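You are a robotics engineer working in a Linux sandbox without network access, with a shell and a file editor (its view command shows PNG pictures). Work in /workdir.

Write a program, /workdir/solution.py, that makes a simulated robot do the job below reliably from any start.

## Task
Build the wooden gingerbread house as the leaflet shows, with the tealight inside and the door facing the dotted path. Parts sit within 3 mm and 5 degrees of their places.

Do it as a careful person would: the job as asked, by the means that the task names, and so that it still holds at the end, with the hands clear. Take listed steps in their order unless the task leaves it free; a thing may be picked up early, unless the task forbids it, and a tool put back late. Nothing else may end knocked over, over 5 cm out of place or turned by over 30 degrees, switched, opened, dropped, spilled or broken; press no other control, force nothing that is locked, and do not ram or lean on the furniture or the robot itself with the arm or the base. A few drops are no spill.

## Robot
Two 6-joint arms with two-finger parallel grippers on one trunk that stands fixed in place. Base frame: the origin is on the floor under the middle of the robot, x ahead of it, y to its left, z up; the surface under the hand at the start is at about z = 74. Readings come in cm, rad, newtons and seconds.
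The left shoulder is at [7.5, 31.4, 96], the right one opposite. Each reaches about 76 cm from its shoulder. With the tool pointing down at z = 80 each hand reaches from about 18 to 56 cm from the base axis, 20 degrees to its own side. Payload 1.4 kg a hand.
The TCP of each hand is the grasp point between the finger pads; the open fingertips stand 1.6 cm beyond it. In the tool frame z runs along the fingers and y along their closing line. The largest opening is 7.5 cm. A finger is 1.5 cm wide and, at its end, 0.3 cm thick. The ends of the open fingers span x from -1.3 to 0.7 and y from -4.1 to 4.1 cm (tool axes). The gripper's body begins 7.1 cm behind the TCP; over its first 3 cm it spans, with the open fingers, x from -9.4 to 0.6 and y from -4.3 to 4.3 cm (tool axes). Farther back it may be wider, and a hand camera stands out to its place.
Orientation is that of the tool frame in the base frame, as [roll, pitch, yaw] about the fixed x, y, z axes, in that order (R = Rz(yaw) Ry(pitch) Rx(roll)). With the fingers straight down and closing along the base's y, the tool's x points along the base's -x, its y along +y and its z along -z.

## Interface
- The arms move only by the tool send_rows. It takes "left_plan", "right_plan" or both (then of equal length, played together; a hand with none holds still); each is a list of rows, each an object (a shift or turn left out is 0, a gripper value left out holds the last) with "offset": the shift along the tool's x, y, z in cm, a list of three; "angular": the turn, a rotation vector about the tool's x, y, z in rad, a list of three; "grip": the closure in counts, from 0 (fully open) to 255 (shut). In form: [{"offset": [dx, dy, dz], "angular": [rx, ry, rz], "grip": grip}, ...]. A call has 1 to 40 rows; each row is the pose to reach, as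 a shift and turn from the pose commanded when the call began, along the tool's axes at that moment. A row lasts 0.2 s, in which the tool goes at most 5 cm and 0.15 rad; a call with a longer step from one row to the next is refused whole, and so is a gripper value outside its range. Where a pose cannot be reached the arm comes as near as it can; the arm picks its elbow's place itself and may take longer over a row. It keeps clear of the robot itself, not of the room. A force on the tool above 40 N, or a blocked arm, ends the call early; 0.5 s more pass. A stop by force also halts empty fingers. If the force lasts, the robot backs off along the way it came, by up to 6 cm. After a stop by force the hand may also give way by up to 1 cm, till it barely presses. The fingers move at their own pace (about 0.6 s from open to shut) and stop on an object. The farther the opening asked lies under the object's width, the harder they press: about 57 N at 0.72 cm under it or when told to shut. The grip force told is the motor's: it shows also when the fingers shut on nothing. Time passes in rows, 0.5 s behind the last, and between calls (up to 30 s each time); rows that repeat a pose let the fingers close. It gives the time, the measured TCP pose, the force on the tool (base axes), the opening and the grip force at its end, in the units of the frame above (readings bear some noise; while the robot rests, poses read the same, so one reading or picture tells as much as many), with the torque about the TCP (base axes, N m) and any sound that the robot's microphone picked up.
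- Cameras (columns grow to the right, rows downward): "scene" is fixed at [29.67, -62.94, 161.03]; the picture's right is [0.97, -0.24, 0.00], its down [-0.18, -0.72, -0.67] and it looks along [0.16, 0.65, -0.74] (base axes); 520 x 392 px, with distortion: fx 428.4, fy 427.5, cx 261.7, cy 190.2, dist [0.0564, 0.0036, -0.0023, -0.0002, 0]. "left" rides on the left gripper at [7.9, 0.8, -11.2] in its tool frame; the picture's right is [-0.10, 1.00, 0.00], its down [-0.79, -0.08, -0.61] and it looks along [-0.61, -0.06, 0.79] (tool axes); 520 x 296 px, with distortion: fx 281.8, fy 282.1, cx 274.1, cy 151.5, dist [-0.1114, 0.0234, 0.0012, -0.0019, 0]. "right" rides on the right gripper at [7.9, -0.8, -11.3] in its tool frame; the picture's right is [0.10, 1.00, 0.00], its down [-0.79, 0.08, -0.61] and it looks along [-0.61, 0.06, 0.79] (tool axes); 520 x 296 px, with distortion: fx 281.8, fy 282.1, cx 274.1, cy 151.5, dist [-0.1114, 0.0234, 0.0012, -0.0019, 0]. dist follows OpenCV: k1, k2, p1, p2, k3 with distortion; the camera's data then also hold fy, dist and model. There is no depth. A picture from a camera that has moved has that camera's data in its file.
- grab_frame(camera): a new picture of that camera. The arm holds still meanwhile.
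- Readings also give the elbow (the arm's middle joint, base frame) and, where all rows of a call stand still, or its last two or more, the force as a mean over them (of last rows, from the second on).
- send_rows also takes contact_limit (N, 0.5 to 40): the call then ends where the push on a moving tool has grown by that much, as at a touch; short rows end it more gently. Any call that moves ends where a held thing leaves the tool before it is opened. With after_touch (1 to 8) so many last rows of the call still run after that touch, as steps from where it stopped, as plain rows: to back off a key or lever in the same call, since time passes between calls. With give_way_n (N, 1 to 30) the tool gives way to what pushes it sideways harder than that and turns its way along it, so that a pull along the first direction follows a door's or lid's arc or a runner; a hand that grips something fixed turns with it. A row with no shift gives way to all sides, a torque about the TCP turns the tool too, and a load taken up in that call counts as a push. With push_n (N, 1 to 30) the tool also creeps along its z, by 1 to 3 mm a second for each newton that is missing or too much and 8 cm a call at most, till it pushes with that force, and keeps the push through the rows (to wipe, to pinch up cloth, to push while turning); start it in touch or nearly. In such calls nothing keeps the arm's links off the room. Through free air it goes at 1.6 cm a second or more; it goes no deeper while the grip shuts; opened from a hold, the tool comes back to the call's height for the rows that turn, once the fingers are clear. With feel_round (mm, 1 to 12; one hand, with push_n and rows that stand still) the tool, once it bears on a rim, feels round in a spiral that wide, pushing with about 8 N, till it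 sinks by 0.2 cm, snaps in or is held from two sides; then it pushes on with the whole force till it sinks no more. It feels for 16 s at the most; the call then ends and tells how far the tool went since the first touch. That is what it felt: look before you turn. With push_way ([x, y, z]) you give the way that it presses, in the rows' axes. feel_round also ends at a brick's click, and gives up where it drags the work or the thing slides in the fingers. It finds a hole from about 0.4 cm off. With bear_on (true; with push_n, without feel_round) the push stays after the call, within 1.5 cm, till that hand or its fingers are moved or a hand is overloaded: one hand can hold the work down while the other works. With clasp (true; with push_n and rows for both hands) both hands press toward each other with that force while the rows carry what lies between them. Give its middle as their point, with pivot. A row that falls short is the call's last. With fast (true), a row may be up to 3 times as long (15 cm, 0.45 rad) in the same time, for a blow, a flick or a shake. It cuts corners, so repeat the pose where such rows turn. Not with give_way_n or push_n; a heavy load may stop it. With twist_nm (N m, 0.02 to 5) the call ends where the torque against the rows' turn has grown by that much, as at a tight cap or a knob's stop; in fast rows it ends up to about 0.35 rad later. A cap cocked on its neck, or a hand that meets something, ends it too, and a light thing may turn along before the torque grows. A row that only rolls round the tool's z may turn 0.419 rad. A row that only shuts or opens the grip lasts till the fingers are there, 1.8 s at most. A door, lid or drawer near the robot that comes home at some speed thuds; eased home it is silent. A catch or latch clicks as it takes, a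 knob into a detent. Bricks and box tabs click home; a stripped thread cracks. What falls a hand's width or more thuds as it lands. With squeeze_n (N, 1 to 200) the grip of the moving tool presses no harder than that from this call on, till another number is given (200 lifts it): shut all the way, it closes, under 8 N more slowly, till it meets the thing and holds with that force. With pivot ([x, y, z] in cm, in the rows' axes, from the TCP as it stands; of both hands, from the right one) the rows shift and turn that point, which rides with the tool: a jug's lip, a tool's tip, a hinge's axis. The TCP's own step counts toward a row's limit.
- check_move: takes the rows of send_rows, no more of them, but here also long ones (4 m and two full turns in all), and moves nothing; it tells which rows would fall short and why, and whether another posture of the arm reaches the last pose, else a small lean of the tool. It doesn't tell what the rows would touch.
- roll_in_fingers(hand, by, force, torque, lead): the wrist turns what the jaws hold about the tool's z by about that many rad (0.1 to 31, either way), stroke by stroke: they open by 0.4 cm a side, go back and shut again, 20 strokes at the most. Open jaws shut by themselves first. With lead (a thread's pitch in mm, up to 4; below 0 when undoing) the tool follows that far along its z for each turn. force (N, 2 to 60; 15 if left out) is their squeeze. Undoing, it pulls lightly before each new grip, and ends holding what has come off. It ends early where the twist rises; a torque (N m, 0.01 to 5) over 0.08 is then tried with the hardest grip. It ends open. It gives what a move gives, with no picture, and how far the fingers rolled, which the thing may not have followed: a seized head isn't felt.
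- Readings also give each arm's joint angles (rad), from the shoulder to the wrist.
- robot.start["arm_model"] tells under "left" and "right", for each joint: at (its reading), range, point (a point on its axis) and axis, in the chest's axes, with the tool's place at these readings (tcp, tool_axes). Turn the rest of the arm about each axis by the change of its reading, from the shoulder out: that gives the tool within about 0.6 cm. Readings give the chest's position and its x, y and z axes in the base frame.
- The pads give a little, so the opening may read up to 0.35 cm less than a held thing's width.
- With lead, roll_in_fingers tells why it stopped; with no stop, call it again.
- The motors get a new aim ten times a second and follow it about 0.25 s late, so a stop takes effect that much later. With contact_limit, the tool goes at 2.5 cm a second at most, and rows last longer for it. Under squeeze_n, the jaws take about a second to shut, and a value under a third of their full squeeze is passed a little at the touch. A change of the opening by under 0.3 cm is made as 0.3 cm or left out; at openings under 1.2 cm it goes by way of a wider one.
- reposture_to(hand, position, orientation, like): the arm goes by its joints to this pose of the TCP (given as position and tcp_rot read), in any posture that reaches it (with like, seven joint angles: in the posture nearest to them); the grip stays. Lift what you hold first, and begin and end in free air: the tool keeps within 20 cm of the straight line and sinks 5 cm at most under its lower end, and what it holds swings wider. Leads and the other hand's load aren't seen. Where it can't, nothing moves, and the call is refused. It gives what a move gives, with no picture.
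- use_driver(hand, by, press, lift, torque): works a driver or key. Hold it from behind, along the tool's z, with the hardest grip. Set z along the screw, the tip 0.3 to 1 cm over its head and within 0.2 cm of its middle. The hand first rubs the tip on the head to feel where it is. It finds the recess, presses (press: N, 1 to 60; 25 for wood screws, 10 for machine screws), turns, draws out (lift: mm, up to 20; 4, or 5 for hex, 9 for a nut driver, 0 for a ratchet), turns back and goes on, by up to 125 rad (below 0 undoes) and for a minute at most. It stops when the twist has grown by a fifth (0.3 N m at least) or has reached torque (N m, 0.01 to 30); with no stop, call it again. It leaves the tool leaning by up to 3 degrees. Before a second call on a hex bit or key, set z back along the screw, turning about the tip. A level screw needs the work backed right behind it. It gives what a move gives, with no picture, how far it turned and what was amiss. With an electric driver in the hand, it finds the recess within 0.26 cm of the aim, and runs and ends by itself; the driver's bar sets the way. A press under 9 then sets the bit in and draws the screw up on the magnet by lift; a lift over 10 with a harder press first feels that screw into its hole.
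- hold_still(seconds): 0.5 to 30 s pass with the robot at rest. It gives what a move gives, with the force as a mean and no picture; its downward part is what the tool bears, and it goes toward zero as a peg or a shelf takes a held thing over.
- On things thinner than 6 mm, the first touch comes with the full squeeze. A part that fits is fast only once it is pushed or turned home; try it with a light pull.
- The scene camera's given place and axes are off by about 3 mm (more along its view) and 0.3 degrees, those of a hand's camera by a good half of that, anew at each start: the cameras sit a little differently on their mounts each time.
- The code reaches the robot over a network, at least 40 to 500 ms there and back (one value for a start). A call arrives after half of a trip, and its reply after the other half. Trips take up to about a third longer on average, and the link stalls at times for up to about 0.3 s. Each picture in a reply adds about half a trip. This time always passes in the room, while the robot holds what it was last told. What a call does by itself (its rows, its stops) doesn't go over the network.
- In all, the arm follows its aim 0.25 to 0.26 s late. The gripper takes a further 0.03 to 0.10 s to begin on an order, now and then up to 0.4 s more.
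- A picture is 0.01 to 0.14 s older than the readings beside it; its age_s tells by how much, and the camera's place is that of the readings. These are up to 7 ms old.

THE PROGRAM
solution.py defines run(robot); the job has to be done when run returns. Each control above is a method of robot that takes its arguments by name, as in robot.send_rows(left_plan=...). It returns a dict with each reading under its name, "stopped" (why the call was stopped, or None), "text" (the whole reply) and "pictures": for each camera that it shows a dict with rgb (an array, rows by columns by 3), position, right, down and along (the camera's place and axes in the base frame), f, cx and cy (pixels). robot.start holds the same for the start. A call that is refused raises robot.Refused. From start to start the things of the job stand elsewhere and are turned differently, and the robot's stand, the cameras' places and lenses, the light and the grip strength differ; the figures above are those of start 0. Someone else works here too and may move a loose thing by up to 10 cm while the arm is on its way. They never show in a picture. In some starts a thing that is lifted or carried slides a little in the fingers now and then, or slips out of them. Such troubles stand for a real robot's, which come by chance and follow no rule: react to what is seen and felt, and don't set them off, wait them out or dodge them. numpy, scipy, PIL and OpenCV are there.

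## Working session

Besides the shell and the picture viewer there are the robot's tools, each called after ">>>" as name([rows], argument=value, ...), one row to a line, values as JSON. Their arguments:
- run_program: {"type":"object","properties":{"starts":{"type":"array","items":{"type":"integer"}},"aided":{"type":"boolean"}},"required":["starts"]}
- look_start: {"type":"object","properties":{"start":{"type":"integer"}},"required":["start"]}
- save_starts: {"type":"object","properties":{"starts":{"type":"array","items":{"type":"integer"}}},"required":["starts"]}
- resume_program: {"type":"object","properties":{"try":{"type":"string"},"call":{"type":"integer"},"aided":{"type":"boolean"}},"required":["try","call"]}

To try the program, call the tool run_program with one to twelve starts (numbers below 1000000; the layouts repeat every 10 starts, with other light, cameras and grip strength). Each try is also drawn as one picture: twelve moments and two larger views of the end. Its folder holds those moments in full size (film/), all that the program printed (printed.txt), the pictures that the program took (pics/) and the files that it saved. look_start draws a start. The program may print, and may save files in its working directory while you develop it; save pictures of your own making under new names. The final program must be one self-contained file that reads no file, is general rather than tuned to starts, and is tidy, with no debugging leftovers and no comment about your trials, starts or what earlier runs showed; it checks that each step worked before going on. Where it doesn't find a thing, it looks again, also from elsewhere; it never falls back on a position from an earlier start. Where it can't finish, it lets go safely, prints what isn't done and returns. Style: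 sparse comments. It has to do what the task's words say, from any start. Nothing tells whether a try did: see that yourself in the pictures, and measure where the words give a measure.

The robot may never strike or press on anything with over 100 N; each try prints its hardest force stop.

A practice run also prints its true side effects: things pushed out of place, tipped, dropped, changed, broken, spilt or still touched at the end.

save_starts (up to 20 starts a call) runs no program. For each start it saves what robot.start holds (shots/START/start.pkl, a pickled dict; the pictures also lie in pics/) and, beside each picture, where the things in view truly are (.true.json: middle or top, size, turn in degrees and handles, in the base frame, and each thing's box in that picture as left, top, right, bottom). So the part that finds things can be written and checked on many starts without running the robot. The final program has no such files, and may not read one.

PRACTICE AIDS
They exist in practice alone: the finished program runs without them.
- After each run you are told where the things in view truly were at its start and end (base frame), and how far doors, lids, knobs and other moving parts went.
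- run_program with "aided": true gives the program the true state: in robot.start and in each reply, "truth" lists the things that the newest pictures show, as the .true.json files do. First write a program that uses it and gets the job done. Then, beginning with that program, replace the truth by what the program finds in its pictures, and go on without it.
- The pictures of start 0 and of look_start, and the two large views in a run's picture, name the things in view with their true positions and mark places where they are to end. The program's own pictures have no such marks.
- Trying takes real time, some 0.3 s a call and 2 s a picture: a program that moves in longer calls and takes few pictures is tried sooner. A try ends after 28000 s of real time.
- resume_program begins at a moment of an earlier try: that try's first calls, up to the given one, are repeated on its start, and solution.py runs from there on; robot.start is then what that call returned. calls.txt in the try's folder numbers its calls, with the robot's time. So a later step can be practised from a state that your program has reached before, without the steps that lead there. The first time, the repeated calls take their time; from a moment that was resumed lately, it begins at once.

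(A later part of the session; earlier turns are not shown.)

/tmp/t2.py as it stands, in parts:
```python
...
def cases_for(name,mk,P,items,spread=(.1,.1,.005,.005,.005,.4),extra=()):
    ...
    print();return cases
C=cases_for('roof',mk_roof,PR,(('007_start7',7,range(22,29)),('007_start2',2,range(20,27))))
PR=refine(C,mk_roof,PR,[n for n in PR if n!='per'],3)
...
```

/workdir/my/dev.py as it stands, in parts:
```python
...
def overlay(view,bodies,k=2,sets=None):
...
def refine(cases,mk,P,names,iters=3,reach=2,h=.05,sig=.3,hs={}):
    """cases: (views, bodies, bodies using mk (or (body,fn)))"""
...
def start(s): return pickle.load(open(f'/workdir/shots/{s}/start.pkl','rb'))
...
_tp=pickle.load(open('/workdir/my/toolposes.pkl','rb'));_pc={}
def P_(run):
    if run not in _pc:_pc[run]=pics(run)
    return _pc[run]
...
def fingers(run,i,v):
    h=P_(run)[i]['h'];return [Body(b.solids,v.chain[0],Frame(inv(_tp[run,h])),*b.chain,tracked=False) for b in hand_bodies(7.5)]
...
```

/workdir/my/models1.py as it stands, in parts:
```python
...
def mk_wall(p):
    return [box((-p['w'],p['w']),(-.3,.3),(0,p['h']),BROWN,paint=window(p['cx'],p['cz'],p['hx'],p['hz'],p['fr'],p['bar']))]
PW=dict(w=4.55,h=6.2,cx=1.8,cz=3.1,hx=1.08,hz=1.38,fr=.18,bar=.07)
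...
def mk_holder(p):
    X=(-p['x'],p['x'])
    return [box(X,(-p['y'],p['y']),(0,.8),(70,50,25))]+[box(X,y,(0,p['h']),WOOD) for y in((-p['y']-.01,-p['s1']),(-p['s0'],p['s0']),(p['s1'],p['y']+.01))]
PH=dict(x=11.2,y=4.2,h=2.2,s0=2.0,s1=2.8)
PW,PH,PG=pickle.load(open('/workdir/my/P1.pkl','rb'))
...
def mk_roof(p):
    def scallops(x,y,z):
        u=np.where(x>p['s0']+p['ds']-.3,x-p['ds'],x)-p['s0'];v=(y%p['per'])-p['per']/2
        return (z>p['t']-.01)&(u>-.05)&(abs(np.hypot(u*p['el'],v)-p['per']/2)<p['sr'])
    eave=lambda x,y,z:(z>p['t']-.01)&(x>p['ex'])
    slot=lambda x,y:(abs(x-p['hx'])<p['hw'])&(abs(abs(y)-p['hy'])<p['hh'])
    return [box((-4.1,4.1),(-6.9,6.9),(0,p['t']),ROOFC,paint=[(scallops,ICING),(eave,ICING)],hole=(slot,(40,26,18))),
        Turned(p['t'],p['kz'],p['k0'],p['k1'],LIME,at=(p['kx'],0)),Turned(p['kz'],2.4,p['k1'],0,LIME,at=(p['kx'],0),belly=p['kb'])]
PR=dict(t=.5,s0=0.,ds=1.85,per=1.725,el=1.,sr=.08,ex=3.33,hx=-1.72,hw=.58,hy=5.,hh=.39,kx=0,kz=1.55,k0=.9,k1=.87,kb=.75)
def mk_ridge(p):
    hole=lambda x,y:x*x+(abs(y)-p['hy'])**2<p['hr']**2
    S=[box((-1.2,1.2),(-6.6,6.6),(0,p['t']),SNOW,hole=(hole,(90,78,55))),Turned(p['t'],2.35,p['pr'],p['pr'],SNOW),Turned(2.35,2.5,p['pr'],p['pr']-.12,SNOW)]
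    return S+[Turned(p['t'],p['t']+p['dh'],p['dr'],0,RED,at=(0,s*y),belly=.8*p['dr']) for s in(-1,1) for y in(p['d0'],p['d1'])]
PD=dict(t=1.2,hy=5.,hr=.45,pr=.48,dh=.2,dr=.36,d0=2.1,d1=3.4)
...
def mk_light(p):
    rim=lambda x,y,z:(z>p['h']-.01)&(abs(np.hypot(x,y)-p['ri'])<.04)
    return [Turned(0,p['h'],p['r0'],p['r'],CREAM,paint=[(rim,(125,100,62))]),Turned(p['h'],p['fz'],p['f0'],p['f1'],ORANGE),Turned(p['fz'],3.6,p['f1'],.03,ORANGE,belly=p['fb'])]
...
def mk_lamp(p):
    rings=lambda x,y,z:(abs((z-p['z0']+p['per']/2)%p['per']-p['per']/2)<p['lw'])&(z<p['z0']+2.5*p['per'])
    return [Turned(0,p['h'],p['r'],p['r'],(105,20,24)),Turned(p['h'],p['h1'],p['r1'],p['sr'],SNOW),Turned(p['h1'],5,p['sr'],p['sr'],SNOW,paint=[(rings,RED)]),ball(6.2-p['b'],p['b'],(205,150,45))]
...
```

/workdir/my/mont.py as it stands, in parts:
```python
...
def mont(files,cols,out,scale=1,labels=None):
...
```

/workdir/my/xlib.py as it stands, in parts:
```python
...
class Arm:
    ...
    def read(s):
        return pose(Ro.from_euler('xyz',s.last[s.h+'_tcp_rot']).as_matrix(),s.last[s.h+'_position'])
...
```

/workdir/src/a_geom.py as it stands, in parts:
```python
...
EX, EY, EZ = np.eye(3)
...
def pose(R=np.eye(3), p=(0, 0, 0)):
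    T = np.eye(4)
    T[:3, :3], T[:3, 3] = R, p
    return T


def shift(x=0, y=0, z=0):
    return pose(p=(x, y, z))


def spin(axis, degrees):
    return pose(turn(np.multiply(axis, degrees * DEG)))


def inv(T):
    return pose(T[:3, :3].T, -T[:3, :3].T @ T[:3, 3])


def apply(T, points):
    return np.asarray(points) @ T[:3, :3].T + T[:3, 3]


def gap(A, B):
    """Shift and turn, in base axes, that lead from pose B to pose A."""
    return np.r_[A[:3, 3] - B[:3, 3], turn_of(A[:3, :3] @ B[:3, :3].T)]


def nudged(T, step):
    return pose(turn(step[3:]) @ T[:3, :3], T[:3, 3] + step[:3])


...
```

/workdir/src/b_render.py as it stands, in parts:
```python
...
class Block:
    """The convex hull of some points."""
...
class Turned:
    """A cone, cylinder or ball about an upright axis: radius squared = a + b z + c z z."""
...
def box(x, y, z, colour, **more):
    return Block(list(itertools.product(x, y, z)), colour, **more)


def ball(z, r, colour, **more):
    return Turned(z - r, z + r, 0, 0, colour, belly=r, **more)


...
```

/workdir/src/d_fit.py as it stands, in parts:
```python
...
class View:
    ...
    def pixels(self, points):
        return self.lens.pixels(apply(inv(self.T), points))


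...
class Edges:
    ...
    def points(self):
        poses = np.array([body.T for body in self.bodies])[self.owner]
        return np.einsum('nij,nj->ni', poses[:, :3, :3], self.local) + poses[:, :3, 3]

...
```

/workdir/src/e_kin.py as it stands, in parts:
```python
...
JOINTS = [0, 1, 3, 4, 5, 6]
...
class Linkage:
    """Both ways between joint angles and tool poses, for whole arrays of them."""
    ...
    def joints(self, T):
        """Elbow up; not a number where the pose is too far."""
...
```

View /workdir/my/a.png

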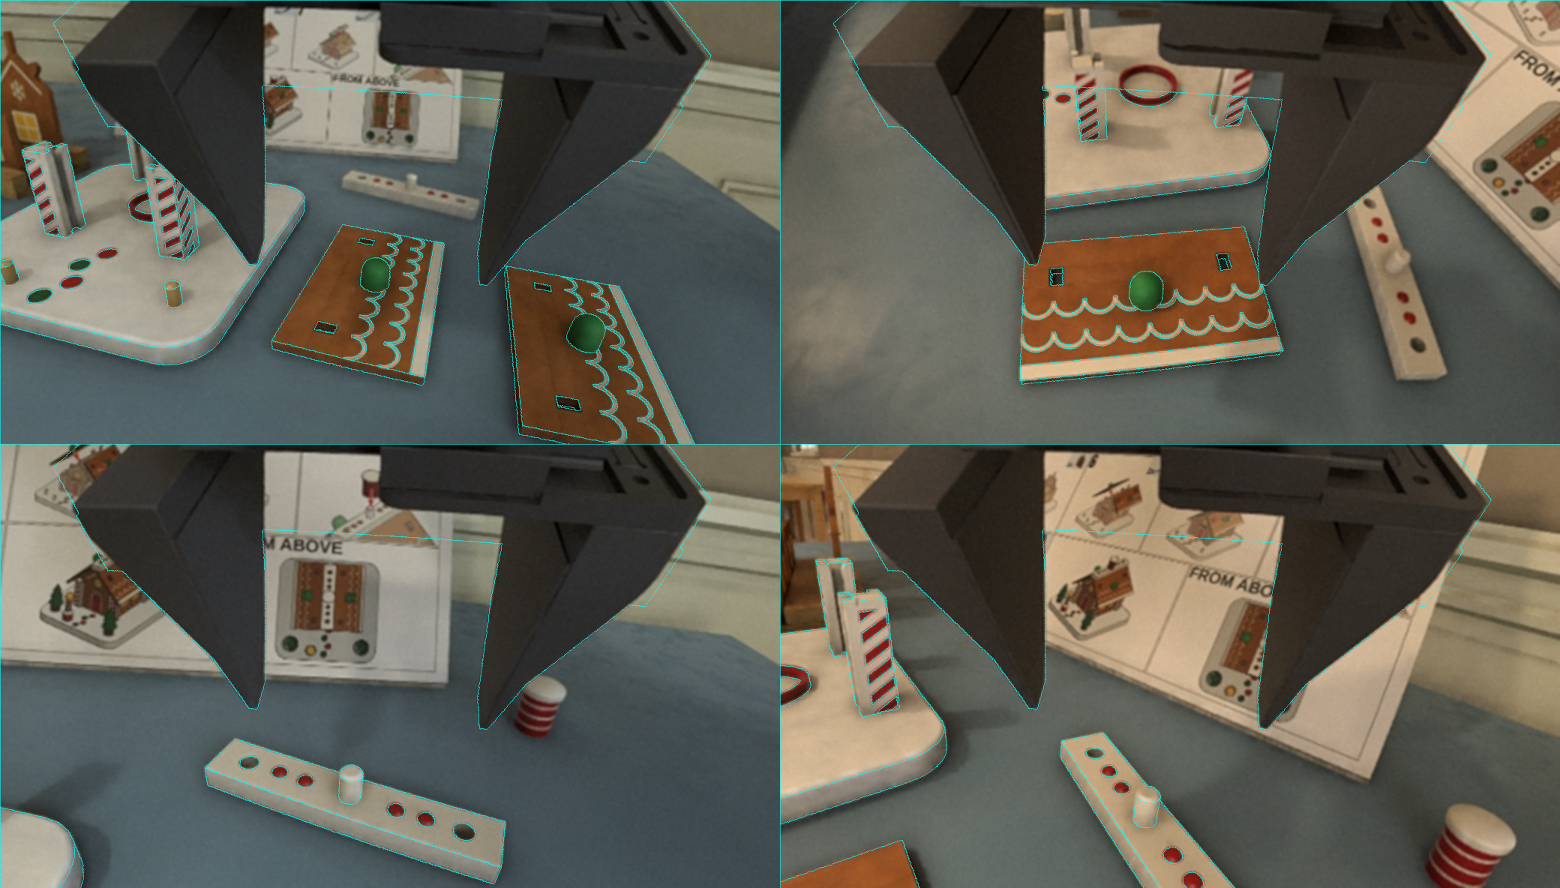

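```bash
cd /workdir; echo "PR,PD=pickle.load(open('/workdir/my/P2.pkl','rb'))" >> my/models1.py
python3 - <<'E'
s=open('/tmp/t2.py').read()
s=s[:s.index("C=cases_for('roof'")]
s+='''
sp=(.1,.1,.005,.005,.005,.005)
ims=[]
def cut(c):
    v=c[0][0];o=overlay(v,c[1],4);u=v.pixels(apply(c[2][0].T,[0,0,2.5]));x,y=(int(np.clip((519-u[0])*4-170,0,2080-340)),int(np.clip((295-u[1])*4-200,0,1184-400)));return o[y:y+400,x:x+340]
ex=[('roof',mk_roof(PR)),('ridge',mk_ridge(PD))]
C=cases_for('chimney',mk_chimney,PC,(('007_start7',7,(27,28,30,31,32,33,34,35)),('007_start2',2,(25,26,28,29,30,31,32,33))),sp,ex)
PC=refine(C,mk_chimney,PC,list(PC),3);ims+=[cut(C[3]),cut(C[6])]
ex=[('side wall',mk_wall(PW)),('holder',mk_holder(PH))]
C=cases_for('tealight',mk_light,PT,(('007_start7',7,(5,6,9,10,11,15,19,20)),('007_start2',2,(5,6,9,10,17,18))),sp,ex)
PT=refine(C,mk_light,PT,list(PT),3);ims+=[cut(C[0]),cut(C[7])]
ex+=[('tealight',mk_light(PT))]
C=cases_for('lamp',mk_lamp,PL,(('007_start7',7,(7,11,12)),('007_start2',2,(7,8,10,15,17))),sp,ex)
PL=refine(C,mk_lamp,PL,list(PL),3);ims+=[cut(C[1]),cut(C[3])]
C=cases_for('fir',mk_fir,PF2,(('007_start7',7,(5,6,7,8,9,10,11,19)),('007_start2',2,(7,8,9,10,17))),sp,ex+[('lamp',mk_lamp(PL))])
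PF2=refine(C,mk_fir,PF2,list(PF2),3);ims+=[cut(C[2]),cut(C[10])]
mont(ims,4,'my/a.png',1)
pickle.dump((PC,PT,PL,PF2),open('my/P3.pkl','wb'))
'''
open('/tmp/t3.py','w').write(s)
E
export OMP_NUM_THREADS=1 OPENBLAS_NUM_THREADS=1; time python3 /tmp/t3.py
```

```text
27 [0.85];28 [0.89];30 [0.77];31 [0.74];32 [0.89];33 [0.9];34 [0.8];35 [0.87];25 [0.92];26 [0.92];28 [0.84];29 [0.78];30 [0.92];31 [0.9];32 [0.84];33 [0.88];
it 0 med 0.132 share 0.87 maxstep 0.142
it 1 med 0.107 share 0.98 maxstep 0.028
it 2 med 0.106 share 0.99 maxstep 0.01
r=1.084(8) h=2.578(17) z0=0.629(9) per=0.700(5) lw=0.111(11) h1=2.950(24) r0=1.271(15) r1=1.288(13) r2=0.482(103) rb=1.044(33)
5 [0.78];6 [0.78];9 [0.75];10 [0.75];11 [0.82];15 [0.77];19 [0.79];20 [0.83];5 [0.66];6 [0.62];9 [0.78];10 [0.74];17 [0.76];18 [0.69];
it 0 med 0.138 share 0.75 maxstep 0.071
it 1 med 0.132 share 0.89 maxstep 0.027
it 2 med 0.131 share 0.89 maxstep 0.039
h=1.710(17) r=1.887(6) r0=1.866(12) ri=1.523(14) fz=2.217(64) f0=0.307(14) f1=0.398(12) fb=0.248(16)
7 [0.83];11 [0.98];12 [0.93];7 [0.69];8 [0.85];10 [0.97];15 [0.69];17 [0.83];
it 0 med 0.152 share 0.85 maxstep 0.164
it 1 med 0.128 share 0.95 maxstep 0.065
it 2 med 0.125 share 0.96 maxstep 0.071
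h=1.589(17) r=1.067(10) r1=1.114(7) h1=2.043(225) sr=0.615(15) z0=2.497(25) per=0.809(11) lw=0.133(32) b=0.874(5)
5 [0.0, 0.76];6 [0.0, 0.86];7 [0.61, 0.62];8 [0.59, 0.6];9 [0.0, 0.46];10 [0.0, 0.56];11 [0.77, 0.63];19 [0.73, 0.84];7 [0.6, 0.61];8 [0.52, 0.83];9 [0.46, 0.58];10 [0.75, 0.66];17 [0.79, 0.73];
it 0 med 0.144 share 0.56 maxstep 0.094
it 1 med 0.134 share 0.66 maxstep 0.1
it 2 med 0.128 share 0.66 maxstep 0.034
tr=1.125(12) tr1=0.993(85) z0=1.729(18) z1=3.211(30) z2=4.650(25) r0=1.599(6) q0=0.772(91) r1=1.302(10) q1=0.523(46) r2=0.900(9)
real	3m4.314s
user	3m2.177s
sys	0m2.159s
```

View /workdir/my/a.png

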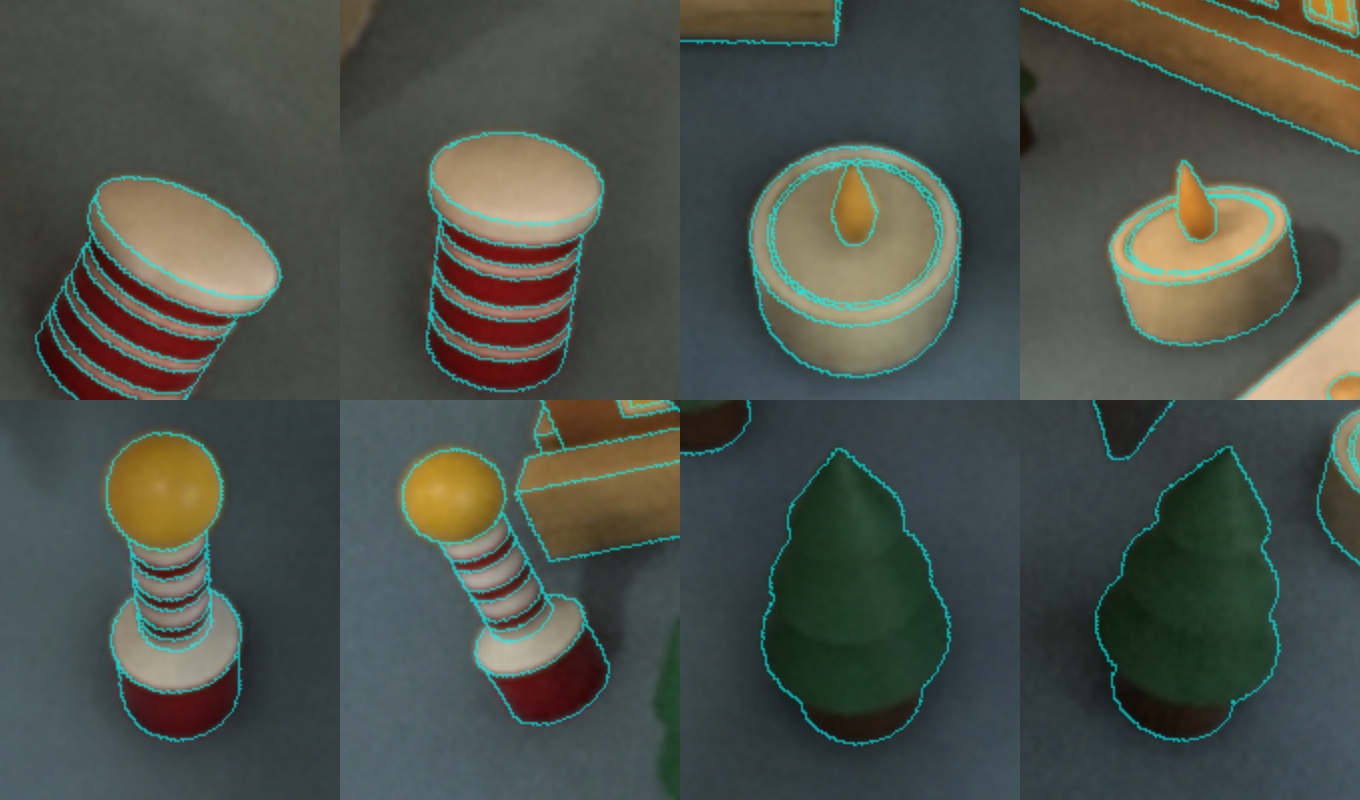

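```bash
cd /workdir; cat > src/c_models.py <<'E'


# ---------------------------------------------------------------- the kit and the hand
# Each shape stands on z = 0. The house's origin lies under the ring, with y toward its back.

CLOTH, SNOW, ICING, DARK = (82, 100, 106), (190, 178, 160), (200, 190, 172), (52, 50, 48)
RED, GREEN, YELLOW, BROWN, WOOD = (130, 25, 24), (35, 68, 41), (200, 153, 48), (126, 74, 38), (155, 118, 70)
FLOOR, HALF_WIDTH, HALF_LENGTH, APEX, SLOPE = 1.6, 4.5, 5., 10.6, 40
FIR_PEGS, LAMP_PEG = [(7.1, -9.9), (-7.1, -9.9)], (-3, -11)
SIDES = (1, -1)


def stroke(x, z, a, b, r):
    (ax, az), (dx, dz) = a, np.subtract(b, a)
    t = np.clip(((x - ax) * dx + (z - az) * dz) / (dx * dx + dz * dz), 0, 1)
    return np.hypot(x - ax - t * dx, z - az - t * dz) < r


def disc(height, r, dye):
    return lambda x, y, z: np.hypot(x, z - height) < r, dye


def bands(heights, half, dye):
    return lambda x, y, z: (abs(z[:, None] - heights) < half).any(1), dye


def windows(cx, cz, hx, hz, frame):
    def panes(x, y, z):
        u, v = abs(abs(x) - cx), abs(z - cz)
        return (np.minimum(u, v) > .075) & (u < hx - frame) & (v < hz - frame)

    return [(lambda x, y, z: (abs(abs(x) - cx) < hx) & (abs(z - cz) < hz), ICING), (panes, YELLOW)]


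def plate(outline, **more):
    return Block([(x, y, z) for x, z in outline for y in (-.3, .3)], BROWN, **more)


def post(sx, sy):
    def stripes(x, y, z):
        end, side = sy * y > 5.93, sx * x > 5.42
        u = np.where(end, -sy * (x - sx * 4.765), sx * (y - sy * 5.265))
        return (end | side) & (abs(u) < .6) & (abs(z - 4.365) < 2.715) & ((z - .626 * u - .34) % 1.104 < .52)

    def upright(x, y, **more):
        return box(np.multiply(x, sx), np.multiply(y, sy), (FLOOR, 7.6), SNOW, **more)

    return [upright((4.1, 5.43), (4.6, 5.94), paint=[(stripes, RED)]), upright((3.6, 4.1), (5.4, 5.93)),
            upright((4.9, 5.42), (4.1, 4.6)), upright((3.6, 4.1), (4.1, 4.6))]


def base_shape():
    def dots(cx, cy):
        return lambda x, y, z: np.hypot(x - cx, abs(y - cy) - 1.6) < .63

    slab = [(sx * (7.5 + r * np.cos(a)), sy * (7.75 + r * np.sin(a)) - 2.75, z)
            for sx in SIDES for sy in SIDES for a in np.linspace(0, np.pi / 2, 5)
            for r, z in ((2.28, 0), (2.52, .25), (2.52, FLOOR - .16), (2.36, FLOOR))]
    return [Block(slab, SNOW, [(dots(.4, -8.4), RED), (dots(-.4, -10), GREEN)]),
            Turned(FLOOR, 2.15, 2.34, 2.34, RED, hole=(lambda x, y: np.hypot(x, y) < 2, (92, 18, 17))),
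            *(Turned(FLOOR, 2.85, .39, .39, (175, 135, 80), at=at) for at in (*FIR_PEGS, LAMP_PEG)),
            *(solid for sx in SIDES for sy in SIDES for solid in post(sx, sy))]


def gable_shape(paint):
    def tab(half, length):
        return [(side * u, 0, v) for side in SIDES
                for u, v in ((half, -.2), (half, length - .3), (.58 * half, length))]

    icing = (lambda x, y, z: stroke(abs(x), z, (0, 9.68), (3.22, 7), .14), ICING)
    tabs = [apply(shift(z=APEX), tab(.29, 1.7))]
    tabs += [apply(shift(z=APEX) @ spin(EY, side * SLOPE) @ shift(side * 2.88), tab(.475, 1.1)) for side in SIDES]
    return [plate([(-4.05, 0), (4.05, 0), (4.05, 7.2), (0, APEX), (-4.05, 7.2)], paint=[icing] + paint),
            *(plate(points[:, ::2]) for points in tabs)]


def snowflake(x, y, z):
    spot = z - 7 + 1j * x
    spot = abs(spot) * np.exp(1j * abs((np.angle(spot) + np.pi / 6) % (np.pi / 3) - np.pi / 6))
    return stroke(spot.real, spot.imag, (0, 0), (.97, 0), .07) | stroke(spot.real, spot.imag, (.55, 0), (.8, .25), .07)


def arch(r, dye):
    return lambda x, y, z: (np.hypot(x, np.maximum(z - 3.35, 0)) < r) & (z > .3), dye


def scallops(x, y, z):
    u = np.where(x > 1.4, x - 1.71, x + .1)
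    return (z > .59) & ((u > -.05) & (abs(np.hypot(u, y % 1.725 - .8625) - .8625) < .1) | (x > 3.33))


DOOR = [disc(7, .82, ICING), disc(7, .56, YELLOW), arch(1.45, ICING), arch(1.15, RED),
        disc(3.27, .74, (60, 60, 35)), disc(3.27, .35, RED)]
KNOB, FLAME = (50, 110, 55), (205, 140, 50)
SHAPES = {
    'base': base_shape(),
    'holder': [box((-11.2, 11.2), (-4.2, 4.2), (0, .8), (70, 50, 25)),
               *(box((-11.2, 11.2), y, (0, 2.2), WOOD) for y in ((-4.22, -2.85), (-1.97, 1.97), (2.85, 4.22)))],
    'tealight': [Turned(0, 1.7, 1.87, 1.88, (180, 160, 118)), Turned(1.7, 2.22, .31, .4, FLAME),
                 Turned(2.22, 3.6, .4, .03, FLAME, belly=.25)],
    'side wall': [box((-4.55, 4.55), (-.3, .3), (0, 6.2), BROWN, paint=windows(1.77, 3.26, 1.11, 1.39, .26))],
    'window gable': gable_shape(windows(0, 3.37, 1.71, 1.52, .24) + [(snowflake, ICING)]),
    'door gable': gable_shape(DOOR) + [box((-1.57, 1.57), (-.6, .6), (5.05, 5.33), ICING)],
    'roof panel': [box((-4.1, 4.1), (-6.9, 6.9), (0, .6), BROWN, paint=[(scallops, ICING)],
                       hole=(lambda x, y: (abs(x + 1.7) < .565) & (abs(abs(y) - 5) < .35), (40, 26, 18))),
                   Turned(.6, 1.6, .94, .91, KNOB), Turned(1.6, 2.4, .91, 0, KNOB, belly=.78)],
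    'ridge bar': [box((-1.2, 1.2), (-6.6, 6.6), (0, 1.05), SNOW,
                      hole=(lambda x, y: np.hypot(x, abs(y) - 5) < .45, (90, 78, 55))),
                  Turned(1.05, 2.35, .48, .48, SNOW), Turned(2.35, 2.5, .48, .36, SNOW),
                  *(Turned(1.05, 1.33, .36, 0, RED, at=(0, y), belly=.29) for y in (-3.4, -2.1, 2.1, 3.4))],
    'chimney': [Turned(0, 2.58, 1.09, 1.09, RED, paint=[bands((.63, 1.33, 2.03), .1, (185, 150, 135))]),
                Turned(2.58, 2.95, 1.27, 1.29, SNOW), Turned(2.95, 3.3, 1.29, .48, SNOW, belly=1.04)],
    'fir': [Turned(0, 1.73, 1.12, 1.05, (50, 32, 20)), Turned(1.73, 3.21, 1.6, .77, GREEN),
            Turned(3.21, 4.65, 1.3, .52, GREEN), Turned(4.65, 6.2, .9, .03, GREEN)],
    'lamp post': [Turned(0, 1.6, 1.07, 1.07, (105, 20, 24)), Turned(1.6, 2.05, 1.11, .61, SNOW),
                  Turned(2.05, 5, .61, .61, SNOW, paint=[bands((2.5, 3.3, 4.1), .135, RED)]),
                  ball(5.33, .87, YELLOW)],
}


def finger_shape(side):
    sections = [(1.6, -.65, .55, 0, .29, .29), (-1.03, -2.87, .53, .06, .77, .6), (-4.6, -6.15, .56, .55, 2.23, 1.5)]
    rings = [[(back, side * inner, z), (front, side * inner, z), (front, side * outer, z), (back, side * heel, z)]
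             for z, back, front, inner, outer, heel in sections]
    return [Block(rings[0] + rings[1], DARK), Block(rings[1] + rings[2], DARK)]


FINGERS = [finger_shape(side) for side in SIDES]
E
cat > my/dev.py.new <<'E'
import sys,pickle,json,time,glob
sys.path.insert(0,'/workdir')
for f in sorted(glob.glob('/workdir/src/*.py')): exec(compile(open(f).read(),f,'exec'))
E
sed -n '4,$p' my/dev.py | python3 -c "
import sys,re
s=sys.stdin.read()
a=s.index('def soft_of');b=s.index('def start(s)')
s=s[:a]+s[b:]
a=s.index('def calib_mount');b=s.index('_tp=pickle')
s=s[:a]+s[b:]
a=s.index('def coarse');b=s.index('def start(s)')
s=s[:a]+s[b:]
a=s.index('def fingers(');b=s.index('def orthov')
s=s[:a]+s[b:]
print(s)" >> my/dev.py.new; mv my/dev.py my/dev_old.py; mv my/dev.py.new my/dev.py; cat my/x4.py; cat > /tmp/t1.py <<'E'
exec(open('/workdir/my/dev.py').read())
L=[e for e in pickle.load(open('runs/008_start1/log.pkl','rb')) if e['kind']=='move']
print(len(L))
print(L[5]['r']['text'])
E
python3 /tmp/t1.py
```

```text
def run(robot):
    log=[]
    L=Arm(robot,'left',log);R=Arm(robot,'right',log)
    tr={}
    for t in robot.start['truth']: tr.setdefault(t['name'],[]).append(t)
    B=np.array(tr['snowy house base'][0]['centre'])
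    try:
        L.reset();R.reset()
        R.go(pose(ori(0,0),[29,-42,98]));L.go(pose(ori(-10,10),[38,25,98]))
        L.go(pose(ori(-20,18),[B[0]-2,B[1]+3,87]),hold=2)
        for t in (.5,1,2,4):
            L.last=robot.hold_still(seconds=t);log.append(dict(kind='hold',h='left',q=L.q,r=L.last))
        q0=L.q.copy()
        sg=np.array([1,1,1,1,1,1.])
        n=0
        for a in list(range(1,11))+list(range(9,-11,-1))+list(range(-9,1)):
            L.goq(q0+a*.005*sg*[.6,1,1,1,1,1]);n+=1
            if n%2==0: L.snap('hyst')
        for j in range(6):
            for a in (1,2,3,4,3,2,1,0,-1,-2,-1,0):
                q=q0.copy();q[j]+=a*(.006,-.015,-.015,.015,.015,.015)[j];L.goq(q);log[-1]['j']=j
                if a in (4,-2): L.snap('j%d'%j)
    finally:
        pickle.dump(log,open('log.pkl','wb'))
115
time_s: 20.6
left_position: [49.96, 6.2, 86.86]
left_tcp_rot: [-3.141, 0.302, 2.794]
left_force: [-0.7, 0.8, 1.7]
left_torque: [-0.03, 0.01, -0.08]
left_width: 7.5
left_gripper_force: 0.0
left_joint angles: [0.499, 0.857, 0.0, 1.04, 0.946, 1.616, 0.145]
left_elbow: [25.3, 19.5, 113.3]
right_position: [28.93, -41.89, 97.62]
right_tcp_rot: [-3.141, -0.016, 3.136]
right_force: [-0.2, 1.3, -3.2]
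right_torque: [-0.07, -0.07, -0.09]
right_width: 7.5
right_gripper_force: 0.0
right_joint angles: [-0.408, 0.112, 0.0, 1.724, 1.319, 1.578, -0.403]
right_elbow: [10.51, -31.99, 122.2]
left joints allow a turn about the tool's z of: [2.269, -1.92]
chest position: [0.0, -0.0, 96.01]
chest axes: [[1.0, 0.0, 0.0], [0.0, 1.0, 0.0], [0.0, 0.0, 1.0]]
```

```bash
cd /workdir; cat > /tmp/t1.py <<'E'
exec(open('/workdir/my/dev.py').read())
A=pickle.load(open('runs/008_start1/log.pkl','rb'))
L=[e for e in A if e['kind'] in('move','hold')]
K=Linkage(start(1),'left')
def rd(r): return K.joints(pose(Rotation.from_euler('xyz',r['left_tcp_rot']).as_matrix(),r['left_position']))
q0=L[2]['q']
for e in L[2:47]:
    print(e['kind'][0],np.round((e['q']-q0)*1000)[1],np.round((np.array(e['r']['left_joint angles'])[JOINTS]-q0)*1000).astype(int),np.round((e['q']-rd(e['r']))*1000).astype(int),e['r']['time_s'],e['r']['left_force'])
E
python3 /tmp/t1.py
```

```text
m 0.0 [ -7 -14   9  -1 -12  -9] [  6  15 -12   2  11   9] 7.8 [-7.3, 5.1, -1.7]
h 0.0 [ -5 -14   9  -1 -11  -9] [  6  15 -12   2  11  10] 8.9 [-7.1, 5.1, 0.0]
h 0.0 [ -5 -14   9  -1 -11  -9] [  6  14 -10   1  11  10] 10.5 [-6.5, 5.1, -2.2]
h 0.0 [ -5 -14   9  -1 -11  -9] [  6  15 -11   3  11   9] 13.1 [-6.5, 4.3, -0.5]
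h 0.0 [ -5 -14   7  -1 -11  -9] [ 6 14 -9  2 11  9] 17.8 [-6.2, 4.3, -1.7]
m 5.0 [ -5 -12   7  -1  -7  -9] [ 8 17 -2  4 13 13] 18.6 [-9.1, 7.1, -2.4]
m 10.0 [-4 -7  6  3 -4 -5] [ 9 16  5  7 13 15] 19.4 [2.2, 0.0, 2.2]
m 15.0 [-2 -7 16  3 -2  0] [12 23 -3 13 18 16] 20.6 [-0.7, 0.8, 1.7]
m 20.0 [ 3 -5 14  5  7  9] [ 8 26  3 16 13 10] 21.4 [-2.3, 3.0, 1.4]
m 25.0 [ 5 -4 18  8 14 14] [ 9 29  7 17 11 10] 22.4 [0.2, 0.2, 3.1]
m 30.0 [ 7  5 18 15 14 19] [11 25 10 17 14 10] 23.2 [1.0, -0.2, 2.1]
m 35.0 [12 10 23 22 21 24] [ 9 24 12 12 14  9] 24.1 [-0.9, 1.9, 1.4]
m 40.0 [17 10 32 24 26 31] [ 7 28  9 15 15  8] 25.0 [-0.4, 2.1, 2.8]
m 45.0 [21 19 44 33 33 37] [ 7 25  4 10 12  8] 26.2 [-2.0, 2.5, 1.2]
m 50.0 [23 26 44 40 35 38] [ 8 24  8  9 14 10] 27.1 [-1.5, 2.5, 1.5]
m 45.0 [24 28 44 43 40 45] [ 2 16  2  1  3 -1] 28.1 [-1.5, 1.9, 1.0]
m 40.0 [23 28 37 45 38 43] [ 1 12  1 -4  0 -4] 28.9 [-11.7, 6.5, -1.2]
m 35.0 [21 28 34 47 38 42] [  0   6   2 -11  -3  -7] 29.9 [-6.1, 3.0, -0.8]
m 30.0 [21 30 32 43 38 42] [ -3   0   0 -13 -10 -13] 30.7 [1.3, -1.1, 0.6]
m 25.0 [19 28 32 41 37 35] [ -3  -5  -4 -17 -11 -10] 31.6 [-0.6, 0.5, -0.3]
m 20.0 [19 28 32 38 33 33] [ -6  -7 -13 -17 -15 -14] 32.4 [-3.6, 0.4, -1.7]
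m 15.0 [17 28 28 34 28 30] [ -9 -12 -15 -18 -14 -14] 33.5 [-3.0, -0.4, -2.1]
m 10.0 [16 26 30 22 23 23] [ -9 -16 -21 -11 -12 -15] 34.3 [-2.9, 0.7, -2.0]
m 5.0 [12 24 25 17 16 17] [ -9 -20 -20 -12 -12 -13] 35.3 [2.7, -1.6, -1.8]
m 0.0 [ 9 24 21 15 14 12] [ -9 -25 -20 -16 -13 -12] 36.1 [-1.8, 0.0, -3.5]
m -5.0 [ 3 23 11 13  9  7] [ -7 -27 -19 -16 -14 -12] 37.0 [-1.3, 0.6, -2.2]
m -10.0 [ 0 23  1 10  2  2] [ -6 -31 -12 -18 -10 -11] 37.9 [-1.1, -0.7, -3.0]
m -15.0 [-2 14 -1 -1 -2 -5] [ -7 -31 -12 -16 -13  -9] 38.8 [1.4, -1.4, -2.3]
m -20.0 [ -7   9  -1  -4  -9 -11] [ -5 -28 -20 -13 -10  -9] 39.9 [0.1, -1.7, -2.7]
m -25.0 [-11   7  -6 -11 -16 -16] [ -5 -31 -18 -15  -9  -9] 40.9 [-1.1, 0.7, -4.3]
m -30.0 [-11  -4 -17 -18 -18 -19] [ -8 -28 -12 -13 -14 -11] 41.7 [5.3, -4.0, -1.6]
m -35.0 [-16  -9 -19 -23 -26 -23] [ -4 -27 -16 -12 -10 -12] 42.9 [-1.4, -0.1, -3.7]
m -40.0 [-18 -11 -36 -25 -28 -26] [ -7 -30  -5 -15 -13 -15] 43.8 [-2.3, -0.3, -2.5]
m -45.0 [-19 -11 -36 -27 -31 -32] [ -8 -35  -7 -19 -15 -16] 44.7 [1.0, -1.0, -2.7]
m -50.0 [-23 -18 -36 -35 -38 -42] [ -7 -32 -14 -14 -12  -8] 45.5 [0.5, -2.7, -3.1]
m -45.0 [-23 -18 -40 -35 -38 -44] [ -5 -28  -4 -11  -7  -2] 46.5 [1.3, -2.0, -1.8]
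m -40.0 [-23 -18 -40 -35 -38 -44] [ -2 -23  -1  -5  -2   3] 47.3 [-0.6, -1.2, -1.9]
m -35.0 [-21 -18 -40 -35 -37 -42] [  0 -18   4   0   3   7] 48.2 [-1.5, 0.7, -1.4]
m -30.0 [-19 -16 -40 -34 -37 -42] [  2 -13   8   6   8  12] 49.0 [-0.5, 0.5, -1.1]
m -25.0 [-18 -16 -36 -32 -37 -35] [ 2 -9 10  7 11 10] 50.0 [-1.0, 0.6, -1.2]
m -20.0 [-16 -14 -19 -27 -31 -33] [ 4 -6  0  5 11 13] 51.0 [4.5, -2.4, 0.7]
m -15.0 [-16 -14 -20 -25 -26 -26] [ 8 -1  5 11 12 11] 52.0 [2.4, -0.8, 0.3]
m -10.0 [-12 -12 -15 -25 -21 -19] [ 6  3  3 16 10  8] 52.8 [6.0, -2.3, 1.7]
m -5.0 [-11 -12 -10 -18 -16 -16] [ 7  7  6 13 10 12] 53.9 [0.0, 0.7, 0.6]
m 0.0 [ -7 -12 -12 -13 -12 -12] [ 8 13  9 16 12 12] 54.7 [1.7, 1.1, 1.3]
```

```bash
cd /workdir; cat > /tmp/t1.py <<'E'
exec(open('/workdir/my/dev.py').read())
r='008_start1';P=P_(r);K=Linkage(start(1),'left')
X=np.mean([gap(inv(P[i]['T'])@_tp[r,i]['T'],np.eye(4)) for i in range(32)],0);print(X)
X=nudged(np.eye(4),X)
Q=np.array([K.joints(_tp[r,i]['T']@inv(X)) for i in range(32)]);R=np.array([P[i]['q'] for i in range(32)]);C=np.array([P[i]['qc'] for i in range(32)])
q0=C[19]
for i in range(32): print(P[i]['tag'],np.round((C[i]-q0)*1e3).astype(int),np.round((R[i]-q0)*1e3).astype(int),np.round((Q[i]-R[i])*1e3).astype(int))
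E
python3 /tmp/t1.py
```

```text
[ 0.58  0.93  0.13  0.03  0.07 -0.05]
hyst [ 6 10 10 10 10 10] [-4 -7  6  3 -4 -5] [-2 -3  1 -1 -1  0]
hyst [12 20 20 20 20 20] [ 3 -5 14  5  7  9] [-3 -1 -3  3  0 -2]
hyst [18 30 30 30 30 30] [ 7  5 18 15 14 19] [-4  0 -3  4  1 -2]
hyst [24 40 40 40 40 40] [17 10 32 24 26 31] [ -3   5 -11  10   0  -2]
hyst [30 50 50 50 50 50] [23 26 44 40 35 38] [ -5   1 -10   6   0  -2]
hyst [24 40 40 40 40 40] [23 28 37 45 38 43] [ -2   7 -19  12   3   0]
hyst [18 30 30 30 30 30] [21 30 32 43 38 42] [  0   3 -13   8   2  -1]
hyst [12 20 20 20 20 20] [19 28 32 38 33 33] [  1   5 -13   9   2  -1]
hyst [ 6 10 10 10 10 10] [16 26 30 22 23 23] [ 1  4 -8  6 -1  0]
hyst [0 0 0 0 0 0] [ 9 24 21 15 14 12] [ 2  4 -6  3 -1  0]
hyst [ -6 -10 -10 -10 -10 -10] [ 0 23  1 10  2  2] [ 2  2 -4  2 -2  0]
hyst [-12 -20 -20 -20 -20 -20] [ -7   9  -1  -4  -9 -11] [ 3  0  3 -4  0  1]
hyst [-18 -30 -30 -30 -30 -30] [-11  -4 -17 -18 -18 -19] [ 3 -3  7 -7  4  3]
hyst [-24 -40 -40 -40 -40 -40] [-18 -11 -36 -25 -28 -26] [ 4 -1 10 -6  2  2]
hyst [-30 -50 -50 -50 -50 -50] [-23 -18 -36 -35 -38 -42] [  4  -7  19 -14   2   4]
hyst [-24 -40 -40 -40 -40 -40] [-23 -18 -40 -35 -38 -44] [  3  -4  15 -10   0   3]
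hyst [-18 -30 -30 -30 -30 -30] [-19 -16 -40 -34 -37 -42] [ -1  -7  17 -12   0   2]
hyst [-12 -20 -20 -20 -20 -20] [-16 -14 -19 -27 -31 -33] [-4 -6 11 -7 -3  0]
hyst [ -6 -10 -10 -10 -10 -10] [-12 -12 -15 -25 -21 -19] [-2 -5 10 -5  1  0]
hyst [0 0 0 0 0 0] [ -7 -12 -12 -13 -12 -12] [-4 -5  9 -7 -1 -1]
j0 [24  0  0  0  0  0] [ 16 -11 -13  -6  -9  -5] [-3 -2  2 -2  2  0]
j0 [-12   0   0   0   0   0] [ -2 -11   4  -8  -7  -5] [ 4 -1  1  1  0  0]
j1 [  0 -60   0   0   0   0] [  0 -14  -8   3  -5  -5] [2 3 0 0 1 1]
j1 [ 0 30  0  0  0  0] [ 0 19 -1 -1 -7 -5] [ 0  4 -3  3 -1  0]
j2 [  0   0 -60   0   0   0] [  2  21 -40   1  -5  -5] [-1  2 -3  0  0  0]
j2 [ 0  0 30  0  0  0] [ 0 24 13  3 -5 -4] [ 0  0  2  0 -4  0]
j3 [ 0  0  0 60  0  0] [ 2 23  6 50 -7 -4] [-2  0 -4  4 -3  0]
j3 [  0   0   0 -30   0   0] [  0  21   2 -13  -5  -4] [ 0  1  2 -4 -2  0]
j4 [ 0  0  0  0 60  0] [-2 21  1 -6 42 -5] [ 3  3 -1  0 -1 -2]
j4 [  0   0   0   0 -30   0] [ -2  19  -1  -1 -16  -5] [ 1 -1  6 -4 -2  1]
j5 [ 0  0  0  0  0 60] [ 0 19 -1 -1 -9 43] [ 0  5 -9  7  1  1]
j5 [  0   0   0   0   0 -30] [  0  19  -3   5  -5 -16] [ 0 -2  5 -2 -4  1]
```

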